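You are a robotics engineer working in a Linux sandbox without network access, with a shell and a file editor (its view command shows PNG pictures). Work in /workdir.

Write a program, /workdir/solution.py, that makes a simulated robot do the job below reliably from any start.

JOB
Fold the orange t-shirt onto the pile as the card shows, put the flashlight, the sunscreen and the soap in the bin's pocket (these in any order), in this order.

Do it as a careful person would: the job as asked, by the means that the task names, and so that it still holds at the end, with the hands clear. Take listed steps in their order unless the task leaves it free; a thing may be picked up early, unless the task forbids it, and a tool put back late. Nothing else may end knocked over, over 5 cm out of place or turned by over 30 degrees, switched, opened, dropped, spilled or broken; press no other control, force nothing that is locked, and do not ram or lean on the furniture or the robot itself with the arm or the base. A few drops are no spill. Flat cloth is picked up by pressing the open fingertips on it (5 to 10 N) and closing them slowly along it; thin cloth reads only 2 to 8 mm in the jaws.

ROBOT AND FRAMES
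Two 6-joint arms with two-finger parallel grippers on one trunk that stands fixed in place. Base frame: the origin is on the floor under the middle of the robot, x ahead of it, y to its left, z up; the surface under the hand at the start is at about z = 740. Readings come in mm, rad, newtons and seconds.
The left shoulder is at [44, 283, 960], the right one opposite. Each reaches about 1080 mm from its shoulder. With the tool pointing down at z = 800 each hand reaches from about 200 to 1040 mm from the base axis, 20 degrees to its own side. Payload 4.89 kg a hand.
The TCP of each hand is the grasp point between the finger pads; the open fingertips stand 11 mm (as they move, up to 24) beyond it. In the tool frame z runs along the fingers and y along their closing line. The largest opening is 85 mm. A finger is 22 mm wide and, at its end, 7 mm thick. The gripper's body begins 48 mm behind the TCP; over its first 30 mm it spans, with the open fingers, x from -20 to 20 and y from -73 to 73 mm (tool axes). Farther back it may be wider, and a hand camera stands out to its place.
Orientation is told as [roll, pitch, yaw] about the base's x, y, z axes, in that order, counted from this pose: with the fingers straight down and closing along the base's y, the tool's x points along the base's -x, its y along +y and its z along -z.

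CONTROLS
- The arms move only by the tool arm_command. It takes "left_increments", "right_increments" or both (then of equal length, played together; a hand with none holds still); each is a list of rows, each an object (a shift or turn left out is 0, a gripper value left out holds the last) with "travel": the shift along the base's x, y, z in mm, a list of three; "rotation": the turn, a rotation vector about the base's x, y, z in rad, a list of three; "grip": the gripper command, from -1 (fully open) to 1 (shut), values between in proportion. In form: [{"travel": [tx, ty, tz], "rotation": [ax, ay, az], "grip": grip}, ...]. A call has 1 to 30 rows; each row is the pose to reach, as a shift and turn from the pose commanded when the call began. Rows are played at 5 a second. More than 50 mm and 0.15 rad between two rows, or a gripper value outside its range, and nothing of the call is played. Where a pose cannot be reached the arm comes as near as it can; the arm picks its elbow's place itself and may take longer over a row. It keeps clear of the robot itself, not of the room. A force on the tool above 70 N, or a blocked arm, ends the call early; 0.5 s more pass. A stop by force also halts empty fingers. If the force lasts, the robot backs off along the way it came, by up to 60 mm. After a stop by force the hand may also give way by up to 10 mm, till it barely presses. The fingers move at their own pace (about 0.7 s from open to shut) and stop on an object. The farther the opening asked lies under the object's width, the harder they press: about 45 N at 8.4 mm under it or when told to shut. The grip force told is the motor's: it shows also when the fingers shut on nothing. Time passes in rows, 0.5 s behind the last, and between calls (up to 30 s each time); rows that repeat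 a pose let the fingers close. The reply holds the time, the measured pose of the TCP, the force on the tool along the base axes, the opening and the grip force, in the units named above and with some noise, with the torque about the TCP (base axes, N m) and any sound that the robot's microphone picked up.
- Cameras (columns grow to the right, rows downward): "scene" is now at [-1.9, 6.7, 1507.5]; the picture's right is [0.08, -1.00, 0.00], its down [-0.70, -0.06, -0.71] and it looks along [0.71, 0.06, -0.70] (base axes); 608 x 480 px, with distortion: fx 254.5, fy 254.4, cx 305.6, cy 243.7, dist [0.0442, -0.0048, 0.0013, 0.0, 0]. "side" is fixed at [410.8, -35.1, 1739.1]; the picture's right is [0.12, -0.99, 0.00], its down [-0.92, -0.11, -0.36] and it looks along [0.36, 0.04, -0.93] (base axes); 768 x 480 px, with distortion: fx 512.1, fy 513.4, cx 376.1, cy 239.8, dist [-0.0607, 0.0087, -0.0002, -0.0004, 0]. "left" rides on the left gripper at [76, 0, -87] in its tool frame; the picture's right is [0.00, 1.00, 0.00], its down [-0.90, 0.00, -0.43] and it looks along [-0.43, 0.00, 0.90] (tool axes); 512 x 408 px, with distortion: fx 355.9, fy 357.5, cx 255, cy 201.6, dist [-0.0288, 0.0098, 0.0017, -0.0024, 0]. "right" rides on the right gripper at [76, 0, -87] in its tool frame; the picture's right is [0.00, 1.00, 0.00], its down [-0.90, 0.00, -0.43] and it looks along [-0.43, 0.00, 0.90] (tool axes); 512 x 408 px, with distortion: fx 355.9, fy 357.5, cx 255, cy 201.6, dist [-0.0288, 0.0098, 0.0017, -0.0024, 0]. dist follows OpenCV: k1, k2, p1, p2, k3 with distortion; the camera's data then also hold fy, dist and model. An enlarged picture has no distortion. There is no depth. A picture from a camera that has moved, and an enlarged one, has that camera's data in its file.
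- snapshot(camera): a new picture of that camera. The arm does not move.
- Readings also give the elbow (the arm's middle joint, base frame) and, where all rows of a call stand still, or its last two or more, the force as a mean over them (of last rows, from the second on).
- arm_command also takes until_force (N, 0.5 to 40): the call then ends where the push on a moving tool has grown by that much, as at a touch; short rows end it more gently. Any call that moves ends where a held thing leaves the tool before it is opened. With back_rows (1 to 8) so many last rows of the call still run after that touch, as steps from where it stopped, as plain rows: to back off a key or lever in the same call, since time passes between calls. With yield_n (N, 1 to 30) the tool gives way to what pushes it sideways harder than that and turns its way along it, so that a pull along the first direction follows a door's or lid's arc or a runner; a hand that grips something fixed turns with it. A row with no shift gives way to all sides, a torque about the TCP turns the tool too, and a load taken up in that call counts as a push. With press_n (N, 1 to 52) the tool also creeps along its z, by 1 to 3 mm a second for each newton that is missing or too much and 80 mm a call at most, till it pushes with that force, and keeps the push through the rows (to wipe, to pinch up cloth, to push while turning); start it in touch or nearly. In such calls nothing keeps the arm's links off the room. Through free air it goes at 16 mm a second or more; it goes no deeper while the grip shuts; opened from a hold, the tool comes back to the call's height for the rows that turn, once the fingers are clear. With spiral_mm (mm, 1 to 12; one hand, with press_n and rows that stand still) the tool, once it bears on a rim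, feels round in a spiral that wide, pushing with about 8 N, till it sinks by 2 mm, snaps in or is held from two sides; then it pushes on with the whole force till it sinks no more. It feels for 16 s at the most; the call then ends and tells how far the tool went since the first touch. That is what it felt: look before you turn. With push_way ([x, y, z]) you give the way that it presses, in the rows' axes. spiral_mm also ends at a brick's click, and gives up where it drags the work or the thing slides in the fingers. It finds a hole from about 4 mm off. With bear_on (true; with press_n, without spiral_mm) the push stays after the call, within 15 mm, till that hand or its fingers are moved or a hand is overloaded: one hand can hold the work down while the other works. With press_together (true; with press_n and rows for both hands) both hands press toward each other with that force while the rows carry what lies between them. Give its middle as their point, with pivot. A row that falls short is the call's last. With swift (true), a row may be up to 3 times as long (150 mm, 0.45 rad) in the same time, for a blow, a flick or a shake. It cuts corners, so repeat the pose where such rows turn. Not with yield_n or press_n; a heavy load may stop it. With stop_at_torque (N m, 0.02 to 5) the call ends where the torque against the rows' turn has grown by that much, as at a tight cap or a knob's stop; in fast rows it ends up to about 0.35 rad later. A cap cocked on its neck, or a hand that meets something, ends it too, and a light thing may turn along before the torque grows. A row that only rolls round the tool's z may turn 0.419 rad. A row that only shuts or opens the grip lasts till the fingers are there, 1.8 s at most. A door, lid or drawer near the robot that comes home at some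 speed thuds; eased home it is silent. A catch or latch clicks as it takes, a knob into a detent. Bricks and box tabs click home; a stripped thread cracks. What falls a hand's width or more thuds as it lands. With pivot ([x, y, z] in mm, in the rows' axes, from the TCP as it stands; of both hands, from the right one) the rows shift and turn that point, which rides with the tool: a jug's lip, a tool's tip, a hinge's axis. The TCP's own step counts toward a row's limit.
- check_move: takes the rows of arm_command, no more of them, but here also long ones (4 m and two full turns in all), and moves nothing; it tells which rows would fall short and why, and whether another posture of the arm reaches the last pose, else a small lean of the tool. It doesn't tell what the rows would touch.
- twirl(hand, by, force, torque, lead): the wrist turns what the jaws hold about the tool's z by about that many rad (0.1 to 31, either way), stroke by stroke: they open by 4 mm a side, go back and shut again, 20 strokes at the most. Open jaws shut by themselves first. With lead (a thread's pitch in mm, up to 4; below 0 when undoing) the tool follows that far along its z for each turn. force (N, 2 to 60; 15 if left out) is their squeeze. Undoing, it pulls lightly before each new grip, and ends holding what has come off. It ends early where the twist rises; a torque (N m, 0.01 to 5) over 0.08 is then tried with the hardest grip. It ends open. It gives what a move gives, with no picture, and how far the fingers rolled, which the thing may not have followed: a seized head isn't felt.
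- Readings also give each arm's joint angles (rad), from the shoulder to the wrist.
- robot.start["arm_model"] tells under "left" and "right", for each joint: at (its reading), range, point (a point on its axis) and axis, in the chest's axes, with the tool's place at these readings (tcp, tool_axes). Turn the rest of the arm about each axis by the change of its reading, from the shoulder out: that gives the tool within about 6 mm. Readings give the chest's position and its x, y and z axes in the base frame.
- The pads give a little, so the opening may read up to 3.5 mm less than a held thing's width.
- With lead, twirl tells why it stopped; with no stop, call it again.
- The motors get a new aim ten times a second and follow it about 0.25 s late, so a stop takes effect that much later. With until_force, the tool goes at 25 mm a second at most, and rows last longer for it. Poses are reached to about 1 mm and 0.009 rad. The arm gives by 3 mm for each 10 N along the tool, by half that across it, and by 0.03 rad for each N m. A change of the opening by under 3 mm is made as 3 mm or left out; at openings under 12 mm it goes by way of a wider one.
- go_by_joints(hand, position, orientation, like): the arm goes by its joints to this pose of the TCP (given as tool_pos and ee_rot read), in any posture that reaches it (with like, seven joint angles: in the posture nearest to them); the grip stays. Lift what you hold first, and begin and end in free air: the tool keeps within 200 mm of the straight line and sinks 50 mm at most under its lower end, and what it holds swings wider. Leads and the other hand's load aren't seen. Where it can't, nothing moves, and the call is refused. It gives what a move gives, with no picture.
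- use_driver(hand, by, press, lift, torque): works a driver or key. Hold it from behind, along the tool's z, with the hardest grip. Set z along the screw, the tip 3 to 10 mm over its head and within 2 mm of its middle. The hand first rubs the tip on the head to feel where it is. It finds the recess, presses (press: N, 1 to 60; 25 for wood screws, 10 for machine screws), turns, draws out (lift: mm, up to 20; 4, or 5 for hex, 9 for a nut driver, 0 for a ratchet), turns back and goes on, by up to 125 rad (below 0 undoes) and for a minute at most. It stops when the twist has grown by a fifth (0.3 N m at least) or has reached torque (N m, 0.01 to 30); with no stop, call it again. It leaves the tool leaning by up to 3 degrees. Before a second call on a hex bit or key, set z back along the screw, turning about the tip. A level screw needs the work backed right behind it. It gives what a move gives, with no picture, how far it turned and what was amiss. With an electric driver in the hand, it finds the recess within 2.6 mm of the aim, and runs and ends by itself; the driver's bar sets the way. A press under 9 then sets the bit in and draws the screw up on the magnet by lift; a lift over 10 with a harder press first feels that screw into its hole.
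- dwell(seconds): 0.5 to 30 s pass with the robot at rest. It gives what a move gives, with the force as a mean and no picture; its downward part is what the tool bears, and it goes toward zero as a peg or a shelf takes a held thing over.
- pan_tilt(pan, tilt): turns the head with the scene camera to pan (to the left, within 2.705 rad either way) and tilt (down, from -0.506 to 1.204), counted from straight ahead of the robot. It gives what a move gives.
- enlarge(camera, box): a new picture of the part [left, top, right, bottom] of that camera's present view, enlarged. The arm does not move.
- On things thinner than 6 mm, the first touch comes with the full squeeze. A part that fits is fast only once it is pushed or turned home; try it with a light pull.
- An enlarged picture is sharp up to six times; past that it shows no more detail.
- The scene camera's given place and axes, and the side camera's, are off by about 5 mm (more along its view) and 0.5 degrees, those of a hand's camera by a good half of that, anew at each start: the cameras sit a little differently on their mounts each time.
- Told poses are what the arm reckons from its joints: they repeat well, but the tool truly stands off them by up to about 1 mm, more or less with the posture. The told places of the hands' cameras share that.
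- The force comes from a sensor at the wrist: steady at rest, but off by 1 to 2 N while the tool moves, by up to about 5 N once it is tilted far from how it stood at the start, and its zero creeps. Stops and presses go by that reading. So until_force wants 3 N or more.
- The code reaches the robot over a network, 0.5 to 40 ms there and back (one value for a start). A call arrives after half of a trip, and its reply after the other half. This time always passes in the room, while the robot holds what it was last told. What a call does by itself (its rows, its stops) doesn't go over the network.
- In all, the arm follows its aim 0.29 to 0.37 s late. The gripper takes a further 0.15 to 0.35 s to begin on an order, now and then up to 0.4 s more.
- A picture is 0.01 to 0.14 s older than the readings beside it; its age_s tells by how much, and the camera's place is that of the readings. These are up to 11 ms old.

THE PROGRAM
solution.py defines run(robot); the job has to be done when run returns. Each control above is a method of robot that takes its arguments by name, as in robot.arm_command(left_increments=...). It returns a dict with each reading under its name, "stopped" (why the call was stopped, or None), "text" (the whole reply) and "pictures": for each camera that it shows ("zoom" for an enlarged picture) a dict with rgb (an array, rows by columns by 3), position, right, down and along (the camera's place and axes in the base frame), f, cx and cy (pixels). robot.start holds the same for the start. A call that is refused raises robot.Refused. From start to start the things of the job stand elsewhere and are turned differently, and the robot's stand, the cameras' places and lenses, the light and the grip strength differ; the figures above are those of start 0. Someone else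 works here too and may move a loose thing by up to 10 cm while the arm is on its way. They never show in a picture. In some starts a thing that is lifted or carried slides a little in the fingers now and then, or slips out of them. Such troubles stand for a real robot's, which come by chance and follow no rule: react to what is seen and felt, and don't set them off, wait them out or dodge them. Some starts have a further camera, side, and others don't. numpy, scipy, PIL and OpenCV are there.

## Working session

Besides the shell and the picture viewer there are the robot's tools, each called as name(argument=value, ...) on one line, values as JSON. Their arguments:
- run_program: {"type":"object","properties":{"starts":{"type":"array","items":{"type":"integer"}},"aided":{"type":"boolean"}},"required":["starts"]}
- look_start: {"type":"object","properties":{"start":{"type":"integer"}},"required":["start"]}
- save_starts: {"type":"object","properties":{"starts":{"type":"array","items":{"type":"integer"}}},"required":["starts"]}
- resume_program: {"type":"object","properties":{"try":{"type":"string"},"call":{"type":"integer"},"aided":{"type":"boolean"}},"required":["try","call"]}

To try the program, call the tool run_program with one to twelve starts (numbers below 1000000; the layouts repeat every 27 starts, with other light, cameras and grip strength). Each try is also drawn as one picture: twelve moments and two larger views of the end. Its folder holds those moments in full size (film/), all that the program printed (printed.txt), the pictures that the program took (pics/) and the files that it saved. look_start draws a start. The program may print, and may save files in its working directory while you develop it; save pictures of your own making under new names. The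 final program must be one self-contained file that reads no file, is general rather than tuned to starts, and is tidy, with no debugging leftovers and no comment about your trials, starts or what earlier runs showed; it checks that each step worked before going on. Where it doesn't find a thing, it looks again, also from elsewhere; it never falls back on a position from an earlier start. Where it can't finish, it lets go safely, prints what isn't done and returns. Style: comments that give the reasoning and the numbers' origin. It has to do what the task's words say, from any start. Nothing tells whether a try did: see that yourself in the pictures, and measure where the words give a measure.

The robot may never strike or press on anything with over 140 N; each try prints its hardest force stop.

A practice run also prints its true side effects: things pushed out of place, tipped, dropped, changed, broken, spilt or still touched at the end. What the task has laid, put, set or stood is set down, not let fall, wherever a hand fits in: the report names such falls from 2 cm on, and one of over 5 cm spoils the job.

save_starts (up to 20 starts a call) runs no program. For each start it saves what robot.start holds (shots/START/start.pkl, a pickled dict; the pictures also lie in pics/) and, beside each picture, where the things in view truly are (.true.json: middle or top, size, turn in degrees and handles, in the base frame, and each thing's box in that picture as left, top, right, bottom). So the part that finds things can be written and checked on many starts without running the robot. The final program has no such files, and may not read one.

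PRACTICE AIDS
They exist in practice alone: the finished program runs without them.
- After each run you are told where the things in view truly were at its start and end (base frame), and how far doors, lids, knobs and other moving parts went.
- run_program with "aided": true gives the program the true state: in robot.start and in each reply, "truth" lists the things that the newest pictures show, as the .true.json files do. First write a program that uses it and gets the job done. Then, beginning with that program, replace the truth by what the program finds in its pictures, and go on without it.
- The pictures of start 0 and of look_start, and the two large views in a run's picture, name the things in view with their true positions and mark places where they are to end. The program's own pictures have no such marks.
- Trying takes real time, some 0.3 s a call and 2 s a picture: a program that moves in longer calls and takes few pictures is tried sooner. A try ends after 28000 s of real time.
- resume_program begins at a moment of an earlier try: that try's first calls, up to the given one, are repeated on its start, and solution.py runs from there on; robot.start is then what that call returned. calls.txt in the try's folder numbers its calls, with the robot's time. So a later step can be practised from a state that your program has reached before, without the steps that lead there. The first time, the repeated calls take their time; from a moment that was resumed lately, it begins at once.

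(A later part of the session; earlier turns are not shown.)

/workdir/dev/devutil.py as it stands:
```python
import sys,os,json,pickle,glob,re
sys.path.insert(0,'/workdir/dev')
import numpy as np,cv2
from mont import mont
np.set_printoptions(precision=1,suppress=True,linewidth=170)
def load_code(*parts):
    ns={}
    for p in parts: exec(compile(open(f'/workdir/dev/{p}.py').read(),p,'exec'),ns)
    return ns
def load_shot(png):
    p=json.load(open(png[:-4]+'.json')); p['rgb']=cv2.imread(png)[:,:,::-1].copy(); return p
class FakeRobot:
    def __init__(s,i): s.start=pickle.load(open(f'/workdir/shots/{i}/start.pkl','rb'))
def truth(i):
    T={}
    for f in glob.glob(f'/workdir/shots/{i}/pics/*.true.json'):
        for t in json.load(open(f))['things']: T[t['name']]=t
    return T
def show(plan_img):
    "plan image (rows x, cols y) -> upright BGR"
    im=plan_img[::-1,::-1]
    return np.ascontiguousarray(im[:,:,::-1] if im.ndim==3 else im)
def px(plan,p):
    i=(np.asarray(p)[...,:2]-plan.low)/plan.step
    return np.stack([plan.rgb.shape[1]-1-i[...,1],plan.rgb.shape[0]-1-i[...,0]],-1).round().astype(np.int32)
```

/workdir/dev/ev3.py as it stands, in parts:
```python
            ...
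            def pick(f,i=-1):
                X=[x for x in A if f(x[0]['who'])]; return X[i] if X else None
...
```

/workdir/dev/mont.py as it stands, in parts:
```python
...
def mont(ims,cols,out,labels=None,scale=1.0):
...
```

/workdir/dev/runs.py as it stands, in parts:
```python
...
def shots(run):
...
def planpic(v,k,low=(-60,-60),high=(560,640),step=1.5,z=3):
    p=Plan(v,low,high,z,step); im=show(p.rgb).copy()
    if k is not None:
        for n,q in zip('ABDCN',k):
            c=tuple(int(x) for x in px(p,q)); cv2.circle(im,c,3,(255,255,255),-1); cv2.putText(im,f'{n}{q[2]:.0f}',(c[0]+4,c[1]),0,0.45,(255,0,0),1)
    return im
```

```bash
cd /workdir/dev; cat ev3.py; cat hooks.py; cat seq.py; cat runs.py | head -60
```

```text
"per attempt: spread, strip, packet, overhanging packet, on the pile, heights"
import sys
from ev import *
def attempts(S):
    A=[]
    for x in S:
        w=x[0]['who']
        if w[1:3]==['look','spread'] and (not A or any('spread'!=y[0]['who'][2] and 'lay_out'!=y[0]['who'][2] for y in A[-1])): A.append([])
        if A: A[-1].append(x)
    return A
def pilepic(v,pile,z=60.,H=250):
    u,w=np.meshgrid(np.linspace(150,-150,H),np.linspace(125,-125,H*5//6),indexing='ij')
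    p=v.project(np.dstack([pile.place(np.stack([u,w],-1)),np.full(u.shape,z)])).astype(np.float32)
    pic=cv2.remap(v.rgb[:,:,::-1],p[...,0],p[...,1],cv2.INTER_LINEAR); return frame(pic)
def frame(pic):
    h,w=pic.shape[:2]; s=h/300; cv2.rectangle(pic,(int(w/2-94.5*s),int(h/2-114.5*s)),(int(w/2+94.5*s),int(h/2+114.5*s)),(255,255,255),1); return pic
def ev3(run,starts,cols=2):
    ims=[];lab=[]
    for s in starts:
        S=shots(f'/workdir/runs/{run}_start{s}')
        for A in attempts(S):
            def pick(f,i=-1):
                X=[x for x in A if f(x[0]['who'])]; return X[i] if X else None
            row=[]
            for x,z in ((pick(lambda w:w[2]=='fold_in'),5),(pick(lambda w:w[1:3]==['look','fold_in_half']),10)):
                if x is None: row.append(np.zeros((250,125 if z==5 else 208,3),np.uint8)); continue
                c=Box.around(Cloth(x[1],z).outline).middle; h=vec(250,125) if z==5 else vec(150,125)
                row.append(cv2.resize(planpic(x[1],x[2] if z>5 else None,c-h,c+h,2.0 if z==5 else 1.2,z),(125 if z==5 else 208,250)))
            if not row[0].any(): continue
            x=pick(lambda w:w[2]=='misfit'); pic=hm=np.zeros((250,208,3),np.uint8)
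            if x:
                m,v,k=x; pile=pile_of(S[:[q[0]['n'] for q in S].index(m['n'])+1]); pic=pilepic(v,pile)
                o=[t for t in m['truth'] if 'orange' in t['name']][0]; c=Cloth(v,58); b=Box.around(c.outline,pile.yaw)
                X=[x]+[y for y in A if 'stereo' in y[0]['who']]; hh=''
                if len(X)>1:
                    h,ok,u,w=heights([y[1] for y in X],pile); inside=ok&(abs(u)<105)&(abs(w)<85); hh=np.percentile(h[inside]-46,(10,50,90,99))
                    im=cv2.applyColorMap(np.clip((h-46)*5,0,255).astype(np.uint8),cv2.COLORMAP_JET)*ok[...,None]
                    hm=frame(cv2.resize(np.pad(im.astype(np.uint8),((5,5),(0,0),(0,0))),(208,250)))
                print(s,'corn',sorted(pile.local([v.fa.from_base(p) for p in o['corners']]).round().astype(int).tolist()),'neck',pile.local(k[4]),'top',o['top_z']-786,'seen',pile.local(b.middle),round(np.degrees(b.yaw-pile.yaw),1),b.size,'print',pile.local(c.print.mean(0)) if c.print_shows else None,'h',hh)
            ims.append(np.hstack(row+[pic,hm])); lab.append(str(s))
    mont(ims,cols,'/workdir/view/a.png',lab,1.0)
if __name__=='__main__': ev3(sys.argv[1],*[eval(a) for a in sys.argv[2:]])
import time as _time, os as _os, re as _re, json as _json
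np.set_printoptions(precision=1,suppress=True,linewidth=200)
_T0=_time.time(); _N=[0]; _TRUTH={}; _ARMS=[]
def log(*a):
    with open("log.txt","a") as f: print(*a,file=f)
def variant():
    m=_re.search(r'start(\d+)',_os.getcwd()); return int(m.group(1)) if m else 0
_call=Arms.call
def _logged(self,name,**args):
    rep=_call(self,name,**args); _N[0]+=1; _ARMS[:]=[self]
    tr=rep.get('truth') or []
    for t in tr: _TRUTH[t['name']]=t
    import sys
    f=sys._getframe(1); who=[]
    while f and f.f_code.co_name not in('run','<module>'):
        if f.f_code.co_name not in('play','move','go','call'): who.append(f.f_code.co_name)
        f=f.f_back
    s=f"[{_N[0]}] {name[:4]} {'<'.join(who[:3])} real={_time.time()-_T0:.0f} t={self.reply['t']:.1f}"
    for h in HANDS:
        if h+'_increments' in args:
            m=self.measured(h); s+=f" {h[0].upper()}{m.at.round()} y{m.yaw:.1f} l{np.linalg.norm(m.lean):.2f} F{self.force(h)} w{self.opening(h)}"
    if rep['stopped']: s+=' STOP '+('touch' if 'as much as was asked' in rep['stopped'] else rep['stopped'][:150])
    if 'fall' in rep['text'] or 'short' in rep['text'] or 'sound' in rep['text']: s+=' TEXT '+' | '.join(l.replace('hand out of reach, approached as far as the arm can','') for l in rep['text'].split('\n') if 'fall' in l or 'short' in l or 'sound' in l)[:200]
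    log(s)
    if rep.get('pictures'):
        meta={'n':_N[0],'t':self.reply['t'],'who':who,'cam':list(rep['pictures'])[0],'origin':self.origin.tolist(),'yaw':float(self.yaw),'wall':float(self.wall),'truth':tr,
              'hands':{h:self.measured(h).at.tolist() for h in HANDS},'open':{h:self.opening(h) for h in HANDS}}
        with open('meta.jsonl','a') as f: f.write(_json.dumps(meta)+'\n')
        if any(t['name']=='orange t-shirt' for t in tr): log('   TRUTH',keys().round().tolist(),_TRUTH['orange t-shirt']['lies_open'],_TRUTH['orange t-shirt']['top_z']-740)
    return rep
Arms.call=_logged
def keys():
    t=_TRUTH['orange t-shirt']; return np.array([_ARMS[0].from_base(p) for p in t['own_corners']+[t['neck']]])


_run=run
def run(robot):
    import traceback
    try: main(robot)
    except Exception: log(traceback.format_exc()[-900:])
_print=print
def print(*a,**k):
    _print(*a,**k)
    if not k: log('TROUBLE',*a)
def resumed(robot,run,bulk={}):
    "a Work set up as in an earlier try"
    import pickle
    s=int(_re.search(r'start(\d+)',run).group(1))
    st=pickle.load(open(f'/workdir/shots/{s%27}/start.pkl','rb'))
    for k in ('arm_model','chest position'):
        if k not in robot.start: robot.start[k]=st[k]
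    if 'left_tool_pos' not in robot.start: robot.start.update(robot.dwell(seconds=0.5))
    m=_json.loads(open(f'/workdir/runs/{run}/meta.jsonl').readlines()[-1])
    b=_re.search(r'bin \[ *(\S+) +(\S+) *\] (\S+)',open(f'/workdir/runs/{run}/log.txt').read())
    w=Job(robot); w.arms.set_frame(m['origin'],m['yaw']); w.arms.wall=m['wall']
    w.bin=Box([float(b.group(1)),float(b.group(2))],float(b.group(3)),BIN); w.bulk=dict(bulk); w.pile=Box(w.bin.place((53,0)),w.bin.yaw,PILE)
    log('frame',w.arms.origin,'bin',w.bin.middle,w.bin.yaw,'resumed',run,[w.arms.aim[h].yaw for h in HANDS])
    return w

def _wrap(cls,name,after):
    f=getattr(cls,name)
    def g(*a,**k):
        r=f(*a,**k); after(r,*a,**k); return r
    setattr(cls,name,staticmethod(g) if isinstance(cls.__dict__.get(name),staticmethod) else g)
_wrap(Cloth,'body',lambda r,c,*y,**k:log('  body',r[0].middle,round(r[0].yaw,2),'fit15 %.2f fit30 %.2f kept %.2f'%(np.mean(abs(r[1])<15),np.mean(abs(r[1])<30),np.mean(abs(r[1][abs(SEAMS[:,1])<91])<15)),'print',c.print_shows,'area',c.area))
_wrap(Cloth,'tip',lambda r,c,s:log('  tip',r[0],r[1],'to keys',np.linalg.norm(keys()[:,:2]-r[0],axis=1).round() if _TRUTH else ''))
_wrap(Box,'around',lambda r,*a:log('  box',r.middle,round(r.yaw,3),r.size))
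_wrap(Folding,'collar_end',lambda r,v,f:log('  collar',np.array(r),f.place(r)))
_wrap(Work,'survey',lambda r,w:log('frame',w.arms.origin,w.arms.yaw,'wall',w.arms.wall,'bin',w.bin.middle,w.bin.yaw))
_fs=fold_setback
def fold_setback(v,p):
    r=_fs(v,p); t=_TRUTH.get('orange t-shirt'); log('  setback',r,t and np.sort(p.local([_ARMS[0].from_base(c) for c in t['corners']])[:,0])+114.5); return r
_wrap(Folding,'misfit',lambda r,w:log('  misfit',r))
_ft=find_thing
def find_thing(v,n,p):
    r=_ft(v,n,p); t=_TRUTH.get(n)
    if r: log('  thing',n,r.middle,round(np.degrees(r.yaw)),int(r.height),round(r.match,2),t and _ARMS[0].from_base(t['centre']))
    return r
_hf=hanging_fold
def hanging_fold(*a):
    r=_hf(*a); log('  hanging',round(r[0],1),round(r[1]*HOLD,1)); return r
_rl=relief
def relief(*a):
    r=_rl(*a); log('  relief',len(r),np.percentile(r,(50,95,99))); return r
"raw pictures of runs filtered by caller name: seq.py RUN [starts] name scale cols"
import sys
from runs import *
def seq(run,starts,name,scale=0.4,cols=6,lo=0,hi=999,pad=True):
    ims=[];lab=[]
    for s in starts:
        S=[x for x in shots(f'/workdir/runs/{run}_start{s}') if any(n in x[0]['who'] for n in name.split(',')) and lo<=x[0]['n']<=hi]
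        for m,v,k in S:
            ims.append(cv2.resize(v.rgb[:,:,::-1],(int(512*scale),int(408*scale)),interpolation=cv2.INTER_AREA)); lab.append(f"{s}:{m['n']} {m['who'][2][:9]}")
        while pad and len(ims)%cols: ims.append(np.zeros_like(ims[0])); lab.append('')
    mont(ims,cols,'/workdir/view/a.png',lab,1.0)
if __name__=='__main__': seq(sys.argv[1],eval(sys.argv[2]),sys.argv[3],*[eval(a) for a in sys.argv[4:]])
from devutil import *
ns=load_code('p1_base','p2_vision'); globals().update(ns)
class FA:
    def __init__(s,m): s.origin=np.array(m['origin']); s.turn=turn3(m['yaw'])
    def from_base(s,p): return s.turn.T@(np.asarray(p,float)-s.origin)
def shots(run):
    "list of (meta, View, keys) for the pictures of a run"
    metas=[json.loads(l) for l in open(run+'/meta.jsonl')]
    files=[f for f in sorted(glob.glob(run+'/pics/*.png')) if not os.path.basename(f).startswith('000')]
    out=[]
    for m,f in zip(metas,files):
        fa=FA(m); v=View(load_shot(f),fa); v.file=f; v.fa=fa
        t=[t for t in m['truth'] if t['name']=='orange t-shirt']
        k=np.array([fa.from_base(p) for p in t[0]['own_corners']+[t[0]['neck']]]) if t else None
        out.append((m,v,k))
    return out
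def planpic(v,k,low=(-60,-60),high=(560,640),step=1.5,z=3):
    p=Plan(v,low,high,z,step); im=show(p.rgb).copy()
    if k is not None:
        for n,q in zip('ABDCN',k):
            c=tuple(int(x) for x in px(p,q)); cv2.circle(im,c,3,(255,255,255),-1); cv2.putText(im,f'{n}{q[2]:.0f}',(c[0]+4,c[1]),0,0.45,(255,0,0),1)
    return im
```

```bash
cd /workdir/dev; cat ev.py | head -60; for s in 0 1 2 3 5 6 7 11 12 14 17 21; do echo "== $s"; grep -E "hanging|setback|relief|misfit |TROUBLE" ../runs/021_start$s/log.txt | grep -v '^\[' | cut -c1-110 | tr '\n' ';'; echo; done
```

```text
"final state in the top green shirt's frame, from the truth, with a stereo height map"
import sys
from runs import *
np.set_printoptions(precision=0,suppress=True,linewidth=200)
def pile_of(S):
    for m,v,k in S[::-1]:
        g=sorted([t for t in m['truth'] if 'green' in t['name']],key=lambda t:t['centre'][2])
        if g and g[-1]['centre'][2]>765: 
            t=g[-1]; return Box(v.fa.from_base(t['centre'])[:2],wrap(np.radians(t['yaw']+90)-m['yaw'],np.pi),PILE)
def heights(views,box,zs=np.arange(36,110,1.5),step=2.0):
    u,w=np.meshgrid(np.arange(140,-140,-step),np.arange(125,-125,-step),indexing='ij'); xy=box.place(np.stack([u,w],-1))
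    G=[]
    for v in views:
        g=np.log(v.rgb[...,:2].mean(-1).astype(np.float32)+4); G.append(cv2.GaussianBlur(g,(0,0),0.8)-cv2.GaussianBlur(g,(0,0),6))
    O=[Tints(v.rgb) for v in views]; O=[(~(t.green|t.bin_blue)).astype(np.float32) for t in O]
    sc=[];oo=[]
    bl=lambda a:cv2.GaussianBlur(a,(0,0),3.0)
    for z in zs:
        P=[v.project(np.dstack([xy,np.full(u.shape,z)])).astype(np.float32) for v in views]
        I=[cv2.remap(g,p[...,0],p[...,1],cv2.INTER_LINEAR) for g,p in zip(G,P)]
        oo.append(np.min([cv2.remap(o,p[...,0],p[...,1],cv2.INTER_LINEAR) for o,p in zip(O,P)],0))
        s=0;n=0
        for a,b in itertools.combinations(I,2):
            s=s+bl(a*b)/np.sqrt(bl(a*a)*bl(b*b)+1e-9); n+=1
        sc.append(cv2.GaussianBlur(s/n,(0,0),1.5))
    sc=np.array(sc); k=sc.argmax(0); h=zs[k]; ok=(np.take_along_axis(np.array(oo),k[None],0)[0]>0.5)&(sc.max(0)>0.45)
    return h,ok,u,w
def ev(run,starts):
    ims=[];lab=[]
    for s in starts:
        S=shots(f'/workdir/runs/{run}_start{s}'); pile=pile_of(S)
        X=[x for x in S if 'stereo' in x[0]['who']]
        if not X: continue
        m,v,k=X[-1]; o=[t for t in m['truth'] if 'orange' in t['name']][0]
        print(s,'corners',pile.local([v.fa.from_base(p) for p in o['corners']]).round().tolist(),'neck',pile.local(k[4]),'top',o['top_z']-786)
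        h,ok,u,w=heights([x[1] for x in X],pile)
        inside=ok&(abs(u)<100)&(abs(w)<82)
        print('   heights 10/50/90/99',np.percentile(h[inside]-46,(10,50,90,99)),round(inside.sum()/((abs(u)<100)&(abs(w)<82)).sum(),2))
        im=cv2.applyColorMap(np.clip((h-46)*5,0,255).astype(np.uint8),cv2.COLORMAP_JET)*ok[...,None]
        v=[x for x in S if 'square_up' in x[0]['who']][-1][1]
        p=v.project(np.dstack([pile.place(np.stack([u,w],-1)),np.full(u.shape,62.)])).astype(np.float32)
        pic=cv2.remap(v.rgb[:,:,::-1],p[...,0],p[...,1],cv2.INTER_LINEAR)
        for a in (im,pic):
            a=cv2.resize(a.astype(np.uint8),None,fx=2,fy=2); cv2.rectangle(a,(125-94,140-114),(125+94,140+114),(255,255,255),1); ims.append(a); lab.append(str(s))
    mont(ims,6,'/workdir/view/a.png',lab,1.0)
if __name__=='__main__': ev(sys.argv[1],*[eval(a) for a in sys.argv[2:]])
== 0
  hanging 0.0 -5.9;  setback -21.0 [-13.   -6.  133.1 142.1];  setback -2.0 [ -2.2   3.9 152.3 158.7];  setback 4.0 [  3.9   9.8 158.4 165. ];  relief 5813 [24.  34.5 39. ];  misfit -6.5;TROUBLE the shirt on the pile is not neat enough; folding it again;TROUBLE the shirt lies face up; starting again;  hanging 39.5 10.8;  setback -25.0 [-30.7 -12.5 134.4 140.4];  setback -25.0 [-22.5  -0.9 155.5 161.6];  setback -27.0 [ -6.7  14.5 174.7 179.8];  setback -5.0 [  8.7  35.2 197.  198.6];  misfit inf;
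== 1
  hanging 3.0 -14.6;  setback -28.0 [-22.5 -18.9 123.9 124.6];  setback 9.0 [  1.7   9.3 146.3 156.2];  relief 7428 [28.5 36.  36. ];  misfit -0.7643194422393265;TROUBLE the shirt on the pile is not neat enough; folding it again;TROUBLE the shirt lies face up; starting again;TROUBLE the shirt lies face up; starting again;TROUBLE the shirt does not lie flat; starting again;
== 2
  hanging 6.0 -7.9;  setback 0.0 [ -4.4  -0.3 128.7 132.9];  setback 7.0 [  0.1   8.2 139.1 143.1];  relief 7776 [19.5 30.  34.5];  misfit -1.168796497029689;TROUBLE the shirt on the pile is not neat enough; folding it again;TROUBLE the hem is not to be found; starting again;TROUBLE the shirt lies face up; starting again;
== 3
  hanging -10.5 -5.8;  setback 1.0 [ -8.6   0.6 132.1 132.5];  setback 3.0 [ -6.6   1.6 135.5 136.1];  relief 6957 [25.5 34.5 36. ];  misfit -3.0074114633684417;TROUBLE the shirt on the pile is not neat enough; folding it again;TROUBLE the right hand cannot get at the shirt; starting again;TROUBLE the left hand cannot get at the shirt; starting again;TROUBLE the right hand cannot get at the shirt; starting again;TROUBLE the left hand cannot get at the shirt; starting again;
== 5
  hanging -6.5 2.6;  setback -25.0 [-29.6 -25.5 136.5 141.2];  setback -9.0 [ -6.9  -5.5 154.4 155.6];  setback 5.0 [  4.2   6.5 162.4 167.6];  relief 7631 [27.  34.5 36. ];  misfit -0.89869068784202;TROUBLE the shirt on the pile is not neat enough; folding it again;TROUBLE the shirt lies face up; starting again;TROUBLE the right hand cannot get at the shirt; starting again;TROUBLE the shirt lies face up; starting again;
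== 6
TROUBLE the hands cannot slide the shirt there; starting again;TROUBLE the left hand has no hold of the shirt; starting again;TROUBLE the right hand cannot get at the shirt; starting again;TROUBLE the shirt does not lie flat; starting again;
== 7
  hanging -1.0 -7.1;  setback -25.0 [-21.  -13.5 125.3 125.4];  setback -8.0 [ -0.2   4.3 146.4 147.7];  setback 9.0 [ 13.9  19.4 160.7 161.4];  relief 5359 [16.5 27.  46.5];  misfit 0.6756915488221722;TROUBLE the shirt on the pile is not neat enough; folding it again;TROUBLE the right hand cannot get at the shirt; starting again;TROUBLE the right hand cannot get at the shirt; starting again;TROUBLE the shirt does not lie flat; starting again;TROUBLE the right hand cannot get at the shirt; starting again;
== 11
  hanging 12.0 -0.3;  setback -16.0 [ -8.9  -8.7 130.3 130.9];  setback -5.0 [ -0.8   1.3 143.8 149.3];  setback 8.0 [  9.2  15.4 153.8 159.3];  relief 6563 [15.  28.5 31.5];  misfit 3.321616871891237;TROUBLE the shirt on the pile is not neat enough; folding it again;TROUBLE the shirt lies face up; starting again;TROUBLE the shirt does not lie flat; starting again;
== 12
  hanging 0.0 -21.7;  setback -19.0 [-22.6 -14.4 121.1 141.3];  setback 5.0 [ -7.9   8.6 141.5 159.5];  relief 7776 [31.5 37.5 39. ];  misfit 1.0003551529443229;TROUBLE the shirt on the pile is not neat enough; folding it again;TROUBLE the shirt lies face up; starting again;TROUBLE the right hand cannot get at the shirt; starting again;
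== 14
  hanging -1.2 -6.8;  setback -17.0 [-12.  -11.6 137.7 142.8];  setback 2.0 [  1.6   5.1 153.  162.2];  setback 7.0 [  7.7  11.2 158.1 168.3];  relief 7638 [27. 36. 39.];  misfit 12.934777929943294;TROUBLE the shirt on the pile is not neat enough; folding it again;TROUBLE the right hand cannot get at the shirt; starting again;TROUBLE the right hand cannot get at the shirt; starting again;TROUBLE the shirt lies face up; starting again;
== 17
  hanging 3.2 -24.0;  setback -25.0 [-18.9  -7.6 121.7 142.6];  setback 3.0 [ -5.5  16.8 144.9 164.5];  relief 7100 [27.  36.  43.5];  misfit 6.500402143506491;TROUBLE the shirt on the pile is not neat enough; folding it again;TROUBLE the left hand cannot get at the shirt; starting again;TROUBLE the shirt lies face up; starting again;
== 21
TROUBLE the folded shirt measures [228. 214.]; starting again;TROUBLE the left hand cannot get at the shirt; starting again;TROUBLE the left hand cannot get at the shirt; starting again;
```

```bash
cd /workdir/dev; python3 - <<'E'
s=open('ev3.py').read()
s=s.replace("x=pick(lambda w:w[2]=='misfit');","x=pick(lambda w:'misfit' in w,0);")
s=s.replace("X=[x]+[y for y in A if 'stereo' in y[0]['who']]","X=[y for y in A if 'misfit' in y[0]['who']]")
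open('ev3.py','w').write(s)
E
python3 ev3.py 021 "[0,1,2,3,5,7,11,12,14,17,21]"
```

```text
0 corn [[-113, 83], [-109, -88], [87, -91], [89, 86]] neck [ 90. -12.] top 44.0 seen [-7.  2.] 0.0 [222. 189.] print [-35.   7.] h [14. 23. 32. 38.]
0 corn [[-108, -20], [-84, 125], [111, -61], [129, 107]] neck [123.   7.] top 41.0 seen [ 7. 31.] -5.0 [274. 191.] print [12. 48.] h [11. 18. 29. 30.]
1 corn [[-110, -70], [-103, 99], [91, -91], [106, 87]] neck [ 82. -18.] top 38.0 seen [ 2. -3.] -3.8 [222. 190.] print [-22.   8.] h [12. 26. 35. 36.]
2 corn [[-114, -73], [-107, 98], [78, -100], [102, 76]] neck [81. -5.] top 42.0 seen [-8. -2.] -4.6 [218. 183.] print [-34.   9.] h [10. 18. 26. 32.]
3 corn [[-116, 84], [-107, -98], [93, -95], [93, 91]] neck [85. 14.] top 34.0 seen [-2. -2.] 1.5 [224. 195.] print [-34.   4.] h [16. 24. 34. 52.]
5 corn [[-111, 81], [-107, -90], [89, 100], [93, -85]] neck [97. 17.] top 35.0 seen [-0.  2.] 2.0 [232. 190.] print [-19.  -0.] h [12. 24. 34. 35.]
7 corn [[-104, -71], [-104, 97], [82, -83], [90, 105]] neck [96. -8.] top 50.0 seen [2. 2.] 1.2 [235. 186.] print [-31.   0.] h [ 8. 18. 26. 32.]
11 corn [[-109, -65], [-102, 110], [92, -86], [116, 94]] neck [82. 11.] top 36.0 seen [-4.  9.] -4.1 [222. 185.] print [-45.  19.] h [ 5. 16. 26. 40.]
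12 corn [[-115, -65], [-102, 109], [77, -87], [103, 75]] neck [87.  7.] top 40.0 seen [6. 8.] -4.4 [225. 182.] print [-25.  21.] h [18. 30. 38. 41.]
14 corn [[-109, -86], [-104, 97], [88, 106], [91, -103]] neck [ 90. -15.] top 40.0 seen [-6.  4.] -1.8 [217. 220.] print [-37.   7.] h [18. 28. 34. 38.]
17 corn [[-120, -62], [-101, 113], [60, -95], [101, 96]] neck [ 85. -12.] top 47.0 seen [-8.  7.] -2.7 [216. 202.] print [-36.  25.] h [18. 28. 34. 44.]
```

View /workdir/view/a.png

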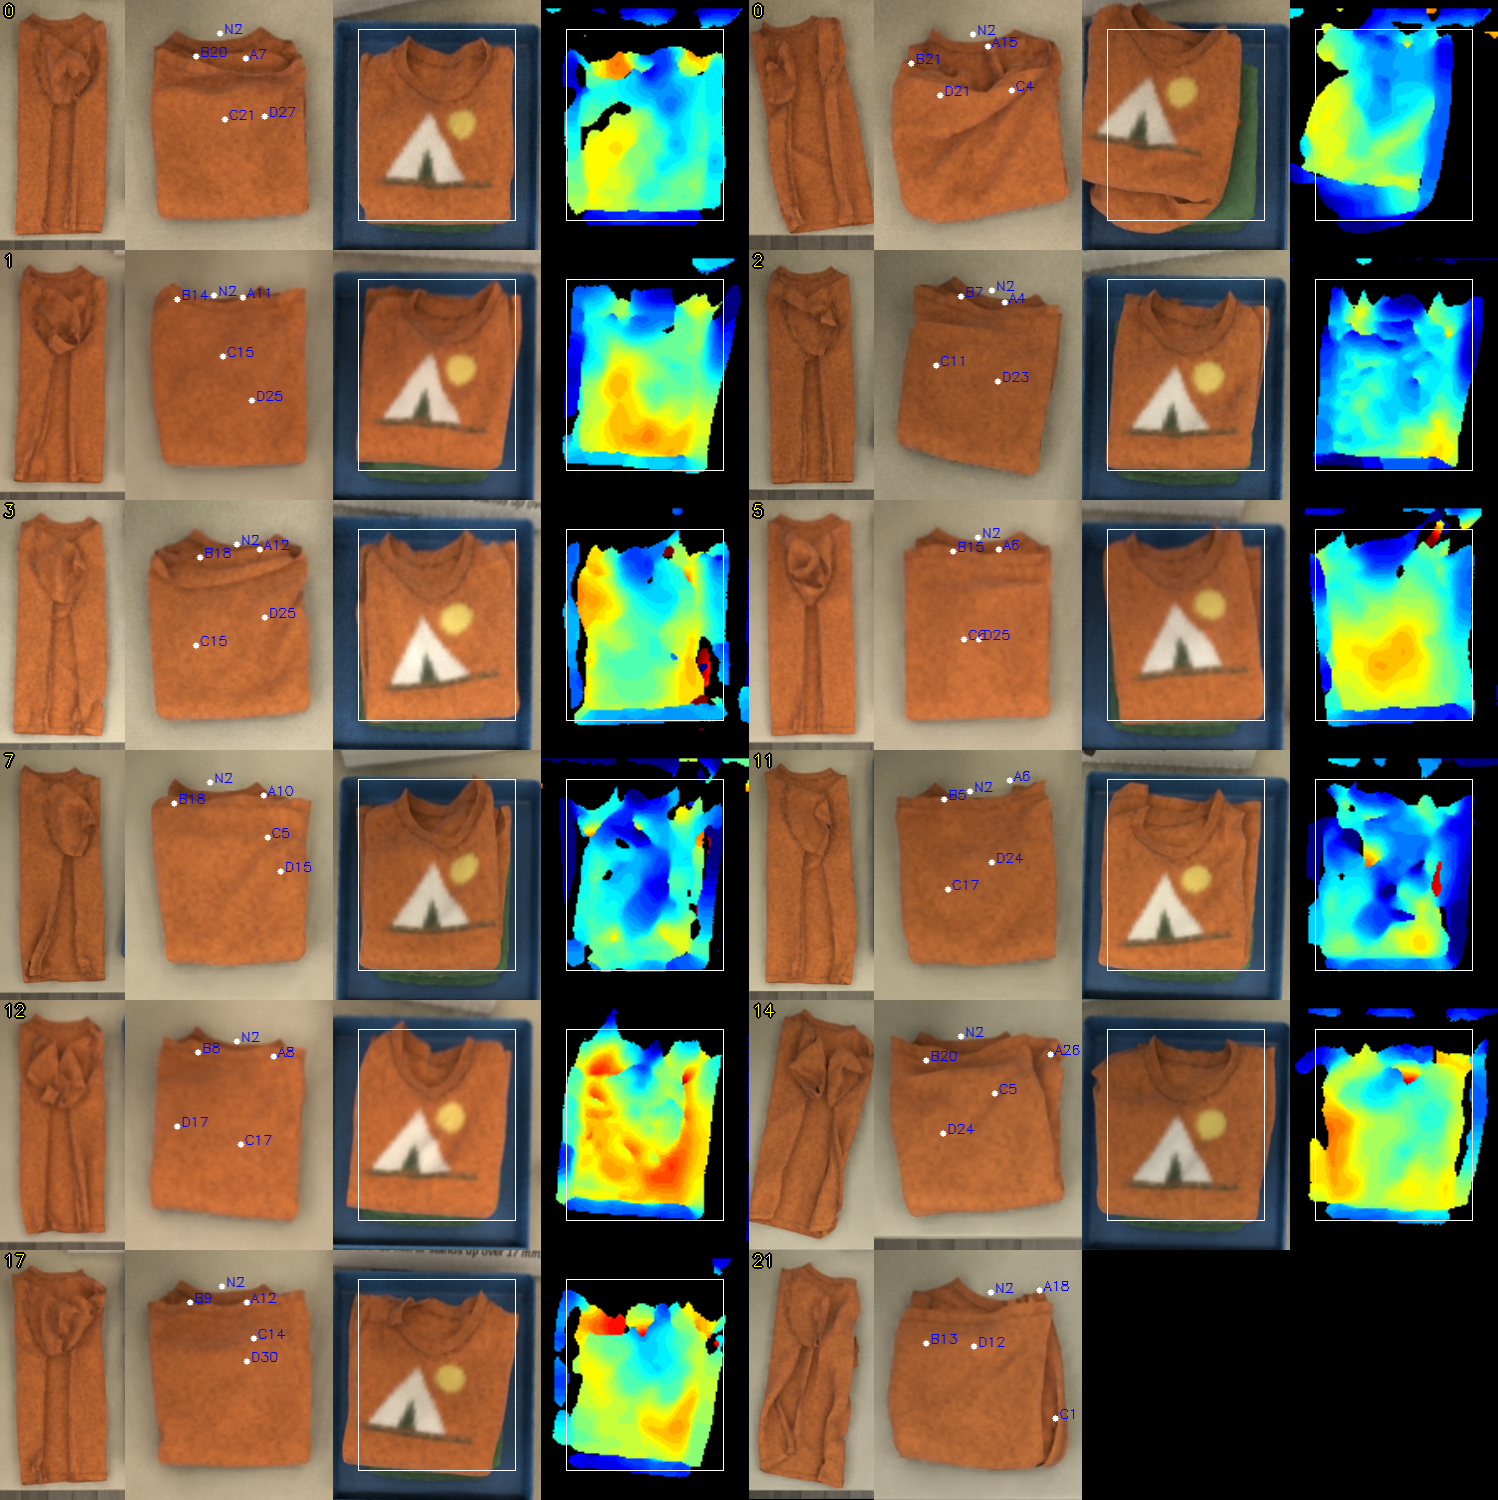

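```bash
cd /workdir/dev; grep -v TRUTH ../runs/021_start6/log.txt | cut -c1-210 | sed -n 1,75p
```

```text
{'pitch': 0.3, 'dip': 0.35, 'splay': 0.75, 'sweep1': 42.0, 'z1': 30.0, 'sweep2': 45.0, 'z2': 42.0, 'gain': 1.0, 'over': 42.0, 'over2': 58.0, 'short': 39.0, 'back': 55.0, 'under': -60.0, 'shift': 12.0, 'lane': 1
  box [ 957.9 -110.4] -0.061 [247.3 188.7]
[1] arm_ travel<travel<survey real=3 t=1.9 L[ -9. 300. 514.] y0.0 l0.06 F[ 0.8 -0.3  0.2] w85.2 R[ 113. -229.  413.] y-0.0 l0.06 F[ 1.2  0.  -0.8] w85.2
[2] snap picture<survey<g real=4 t=1.9
[3] snap picture<look<survey real=5 t=1.9
  box [ 345. -163.] 0.0 [246. 190.]
  box [ 289.5 -159.3] -0.055 [405.4 265.8]
frame [625.2  36.1 740. ] -0.0012585833549294805 wall 757.8219275180463 bin [ 288.4 -145.1] -0.06422519232251443
[4] arm_ travel<travel<look real=8 t=3.7 L[ 55. 270. 514.] y0.0 l0.06 F[0.2 0.  0.2] w85.2 R[ -45. -457.  402.] y-0.0 l0.01 F[0.6 0.3 0.1] w85.2
[5] snap picture<look<find_shirt real=9 t=3.7
  body [387.3 272.7] -3.02 fit15 0.33 fit30 0.36 kept 0.37 print False area 35684.0
  tip [288. 366.] [ 0.3 -0.9] to keys [147.  82.  43. 228.  38.]
[6] arm_ travel<travel<pinch real=17 t=6.2 L[294. 350.  29.] y-1.2 l0.00 F[-0.5 -0.1  0.3] w40.1
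[7] arm_ touch<pinch<pinch_tip real=52 t=8.4 L[294. 350.   2.] y-1.2 l0.01 F[ 0.  -0.2  2.2] w40.3 STOP touch
[8] arm_ pinch<pinch_tip<take_hem real=112 t=10.8 L[293. 350.   3.] y-1.2 l0.01 F[-0.9 -0.2  4.1] w4.1
[9] arm_ carry<take_lowest<take_hem real=203 t=15.9 L[236. 435.  60.] y-2.0 l0.01 F[ 0.  -0.4 -0.2] w3.6
[10] arm_ travel<travel<look real=232 t=17.9 R[ 47.  63. 323.] y0.6 l0.06 F[ 0.5 -0.8 -0.7] w85.2
[11] snap picture<look<take_lowest real=234 t=17.9
  tip [70. 50.] [0.4 0.9] to keys [  4.  85. 293. 225. 411.]
[12] arm_ travel<travel<pinch real=255 t=19.9 R[75. 66. 11.] y1.2 l0.00 F[0.4 0.  0.8] w40.1
[13] arm_ touch<pinch<pinch_tip real=270 t=21.3 R[76. 66.  2.] y1.2 l0.00 F[ 0.2 -0.3  2.1] w40.1 STOP touch
[14] arm_ pinch<pinch_tip<take_lowest real=299 t=23.6 R[75. 66.  3.] y1.2 l0.01 F[-0.2 -0.4  4.1] w3.6
[15] arm_ carry<lay_diagonal<take_hem real=329 t=25.9 L[100. 436. 340.] y-1.6 l0.00 F[ 0.1 -0.5 -0.9] w4.1 R[100.  20. 340.] y1.6 l0.10 F[ 0.9  1.  -0.3] w3.6
[16] arm_ carry<lay_diagonal<take_hem real=363 t=28.5 L[341. 447.  69.] y-1.8 l0.70 F[-0.5 -1.3 -0.4] w3.6 R[250.  40.  69.] y1.4 l0.70 F[ 2.7  2.8 -2.4] w3.6
[17] arm_ carry<lay_diagonal<take_hem real=376 t=29.6 L[371. 446.  25.] y-1.8 l0.70 F[-0.2 -0.9  0.5] w3.6
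[18] arm_ let_go<lay_diagonal<take_hem real=400 t=31.9 L[371. 446.  70.] y-1.8 l0.70 F[ 0.1 -1.   0. ] w49.7
[19] arm_ travel<travel<look real=422 t=34.1 L[ 41. 320. 534.] y-0.0 l0.06 F[0.1 0.5 0.2] w85.2
[20] snap picture<look<take_hem real=425 t=34.1
  tip [ 72. 172.] [1.  0.3] to keys [228.   9. 311. 172. 404.]
[21] arm_ travel<travel<pinch real=448 t=36.5 L[ 88. 176.  12.] y0.3 l0.00 F[ 0.4 -0.1  0.3] w40.3
[22] arm_ touch<pinch<pinch_tip real=463 t=38.0 L[ 88. 176.   1.] y0.3 l0.00 F[-0.2 -0.1  1.9] w40.3 STOP touch
[23] arm_ pinch<pinch_tip<take_hem real=525 t=43.6 L[ 89. 176.   2.] y0.3 l0.00 F[-0.4 -0.5  5.3] w2.4
[24] arm_ carry<lay_out<spread real=556 t=46.5 L[100. 315. 469.] y-0.8 l0.30 F[ 0.7 -0.9 -0.5] w2.4 R[100.  70. 469.] y0.8 l0.39 F[ 1.9  0.9 -1. ] w3.6
[25] arm_ carry<lay_out<spread real=580 t=49.4 L[388. 296. 429.] y-1.0 l0.63 F[ 0.8 -2.  -1.1] w2.4 R[320.  50. 430.] y0.5 l0.90 F[ 2.9  3.9 -2.8] w3.6
[26] arm_ carry<lay_out<spread real=626 t=54.1 L[-70. 360.  14.] y-0.8 l0.00 F[ 1.2 -0.5  0.2] w2.4 R[-70. 105.  15.] y0.8 l0.01 F[ 0.4 -0.5  0.7] w3.6
[27] arm_ let_go<lay_out<spread real=648 t=56.4 R[-70. 105.  60.] y0.8 l0.01 F[ 0.7 -0.2 -0.2] w50.9
[28] arm_ travel<travel<look real=666 t=58.1 R[ 83.  34. 436.] y0.5 l0.31 F[ 1.   1.6 -1.4] w85.2
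[29] snap picture<look<lay_out real=667 t=58.1
[30] arm_ let_go<lay_out<spread real=688 t=60.7 L[-70. 360.  59.] y-0.8 l0.00 F[ 0.1  0.  -0.7] w50.4
[31] arm_ travel<travel<slide real=696 t=63.1 L[317. 238.  16.] y0.0 l0.50 F[ 0.7 -0.4  0.5] w85.2 R[ -45. -457.  400.] y0.0 l0.01 F[-0.   0.6  0. ] w85.2
[32] arm_ touch<slide<lay_out real=709 t=65.0 L[317. 238.  -5.] y0.0 l0.50 F[ 0.3 -1.3  1.9] w85.2 STOP touch
[33] arm_ slide<lay_out<spread real=740 t=68.0 L[441. 254.  32.] y0.0 l0.50 F[ 0.1 -1.   0.2] w85.2
[34] arm_ travel<travel<look real=745 t=70.3 L[ 55. 269. 513.] y0.0 l0.06 F[ 0.3 -0.5  0.1] w85.2
[35] snap picture<look<spread real=747 t=70.3
  body [ 24.  258.1] -0.1 fit15 1.00 fit30 1.00 kept 1.00 print False area 135040.0
[36] arm_ travel<travel<pinch real=753 t=73.0 L[306.  47.  14.] y-0.1 l0.45 F[ 1.  -1.4  0.3] w30.0 R[ 25. 114.  12.] y-0.1 l0.50 F[ 1.8  2.2 -0.5] w29.5
[37] arm_ touch<pinch<turn_in real=763 t=74.2 R[ 26. 115.   8.] y-0.1 l0.50 F[1.4 2.  0.7] w29.5 STOP touch
[38] arm_ touch<pinch<turn_in real=774 t=75.5 L[306.  47.   6.] y-0.1 l0.45 F[ 0.7 -1.1  2.3] w30.0 STOP touch
[39] arm_ pinch<turn_in<fold_side real=789 t=77.0 L[306.  47.   6.] y-0.1 l0.45 F[ 0.5 -0.4  2.8] w2.9 R[ 26. 115.   8.] y-0.1 l0.50 F[1.5 2.4 1.7] w3.1
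[40] arm_ carry<turn_in<fold_side real=824 t=80.3 L[324. 224.  11.] y-0.1 l0.45 F[ 0.7 -1.3  0.2] w2.9 R[ 36. 215.  12.] y-0.1 l0.50 F[2.5 0.9 0.9] w3.1
[41] arm_ let_go<turn_in<fold_side real=841 t=82.6 L[325. 230.  55.] y-0.1 l0.45 F[ 1.  -1.1 -0.6] w50.9 R[ 36. 222.  56.] y-0.1 l0.50 F[ 2.1  1.9 -1.6] w49.9
[42] arm_ travel<travel<look real=845 t=85.3 L[ 63. 236. 514.] y-0.0 l0.06 F[ 0.  -0.1  0.3] w85.2 R[ -45. -456.  400.] y0.0 l0.00 F[0.3 0.9 0. ] w49.9
[43] snap picture<look<fold_in real=846 t=85.3
[44] arm_ travel<travel<slide real=852 t=88.4 L[350. 205.  11.] y-0.4 l0.20 F[ 0.8 -0.8  0.2] w85.2 R[ 70. 196.  10.] y-0.1 l0.10 F[ 0.6  0.8 -0.5] w85.2
[45] arm_ touch<slide<shift real=865 t=90.2 R[ 70. 196.  -9.] y-0.1 l0.10 F[0.4 0.1 1. ] w85.2 STOP touch
[46] arm_ touch<slide<shift real=882 t=92.0 L[350. 205.  -8.] y-0.4 l0.20 F[ 0.  -0.3  2.3] w85.2 STOP touch
[47] arm_ slide<shift<fold_sides real=910 t=95.1 L[352. 101.  29.] y-0.3 l0.20 F[ 0.4 -0.6 -0.2] w85.2 R[74. 65. 28.] y0.0 l0.10 F[ 0.7  0.8 -0.4] w85.2
[48] arm_ travel<travel<look real=915 t=97.3 L[ 63. 182. 514.] y-0.0 l0.07 F[ 0.1 -0.3 -0.4] w85.2 R[ -46. -455.  400.] y0.0 l0.00 F[ 0.1  0.5 -0.2] w85.2
[49] snap picture<look<shift real=916 t=97.3
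  body [ 19.3 118.4] 0.02 fit15 0.98 fit30 1.00 kept 0.95 print False area 111436.0
[50] arm_ travel<travel<pinch real=922 t=100.4 L[320. 334.  12.] y0.0 l0.11 F[-0.2 -0.9  0.3] w30.0 R[ 39. 255.  14.] y0.1 l0.15 F[ 0.2  0.6 -0.3] w30.5
[51] arm_ touch<pinch<turn_in real=936 t=101.8 R[ 39. 255.   4.] y0.1 l0.15 F[0.8 0.6 0.8] w30.5 STOP touch
[52] arm_ touch<pinch<turn_in real=953 t=103.1 L[320. 334.   3.] y0.0 l0.11 F[0.3 0.1 2.4] w30.0 STOP touch
[53] arm_ pinch<turn_in<fold_side real=1027 t=108.8 L[320. 333.   3.] y0.0 l0.11 F[-0.5 -0.7  3.9] w4.1 R[ 39. 254.   5.] y0.1 l0.15 F[1.2 0.8 2.3] w3.6
[54] arm_ carry<turn_in<fold_side real=1082 t=112.7 L[324.  98.  12.] y0.0 l0.14 F[ 0.4 -0.1  2.3] w4.1 R[ 41. 168.  11.] y0.1 l0.15 F[0.4 0.8 0.7] w3.6
[55] arm_ let_go<turn_in<fold_side real=1111 t=115.2 L[323.  92.  55.] y0.0 l0.14 F[ 1.2 -1.4 -0.8] w49.9 R[ 40. 162.  56.] y0.1 l0.15 F[ 0.6  0.6 -0.8] w50.4
[56] arm_ travel<travel<look real=1116 t=117.7 L[ 59. 122. 513.] y-0.0 l0.06 F[ 0.2 -0.2  0.1] w84.7 R[ -45. -456.  400.] y0.0 l0.00 F[ 0.1  0.5 -0.1] w50.4
[57] snap picture<look<fold_in real=1118 t=117.7
  box [234.2 113.9] -0.01 [434.2 176.1]
[58] arm_ travel<travel<slide real=1123 t=119.8 L[164. 115.   9.] y-0.0 l0.00 F[0.2 0.  0.3] w84.7
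[59] arm_ touch<slide<overhang real=1140 t=121.6 L[164. 115.  -8.] y-0.0 l0.00 F[ 0.  -0.4  2.4] w85.2 STOP touch
[60] arm_ slide<overhang<fold_in_half real=1171 t=123.8 L[105. 130.  28.] y0.0 l0.01 F[ 0.8  0.  -0.5] w84.7
[61] arm_ travel<travel<look real=1177 t=125.5 L[ 12. 130. 472.] y0.0 l0.06 F[ 0.3 -1.2 -0.2] w84.7
[62] snap picture<look<overhang real=1179 t=125.5
  box [178.5 129.9] -0.011 [425.6 172.3]
```

```bash
cd /workdir/dev; cat > pl.py <<'E'
"plan views of the pictures of runs: pl.py RUN [starts] names lo hi cols"
import sys
from runs import *
def pl(run,starts,name,lo=0,hi=999,cols=6,step=2.6,pad=True):
    ims=[];lab=[]
    for s in starts:
        S=[x for x in shots(f'/workdir/runs/{run}_start{s}') if any(n in x[0]['who'] for n in name.split(',')) and lo<=x[0]['n']<=hi and x[0]['cam']!='zoom']
        for m,v,k in S:
            ims.append(planpic(v,k,step=step,low=(-100,-80),high=(540,600))); lab.append(f"{s}:{m['n']} {m['who'][2][:10]}")
        while pad and len(ims)%cols: ims.append(np.zeros_like(ims[0])); lab.append('')
    mont(ims,cols,'/workdir/view/a.png',lab,1.0)
if __name__=='__main__': pl(sys.argv[1],eval(sys.argv[2]),sys.argv[3],*[eval(a) for a in sys.argv[4:]])
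E
python3 pl.py 021 "[6,14,21,17,7]" spread,fold_sides 20 75
```

```text
(no output)
```

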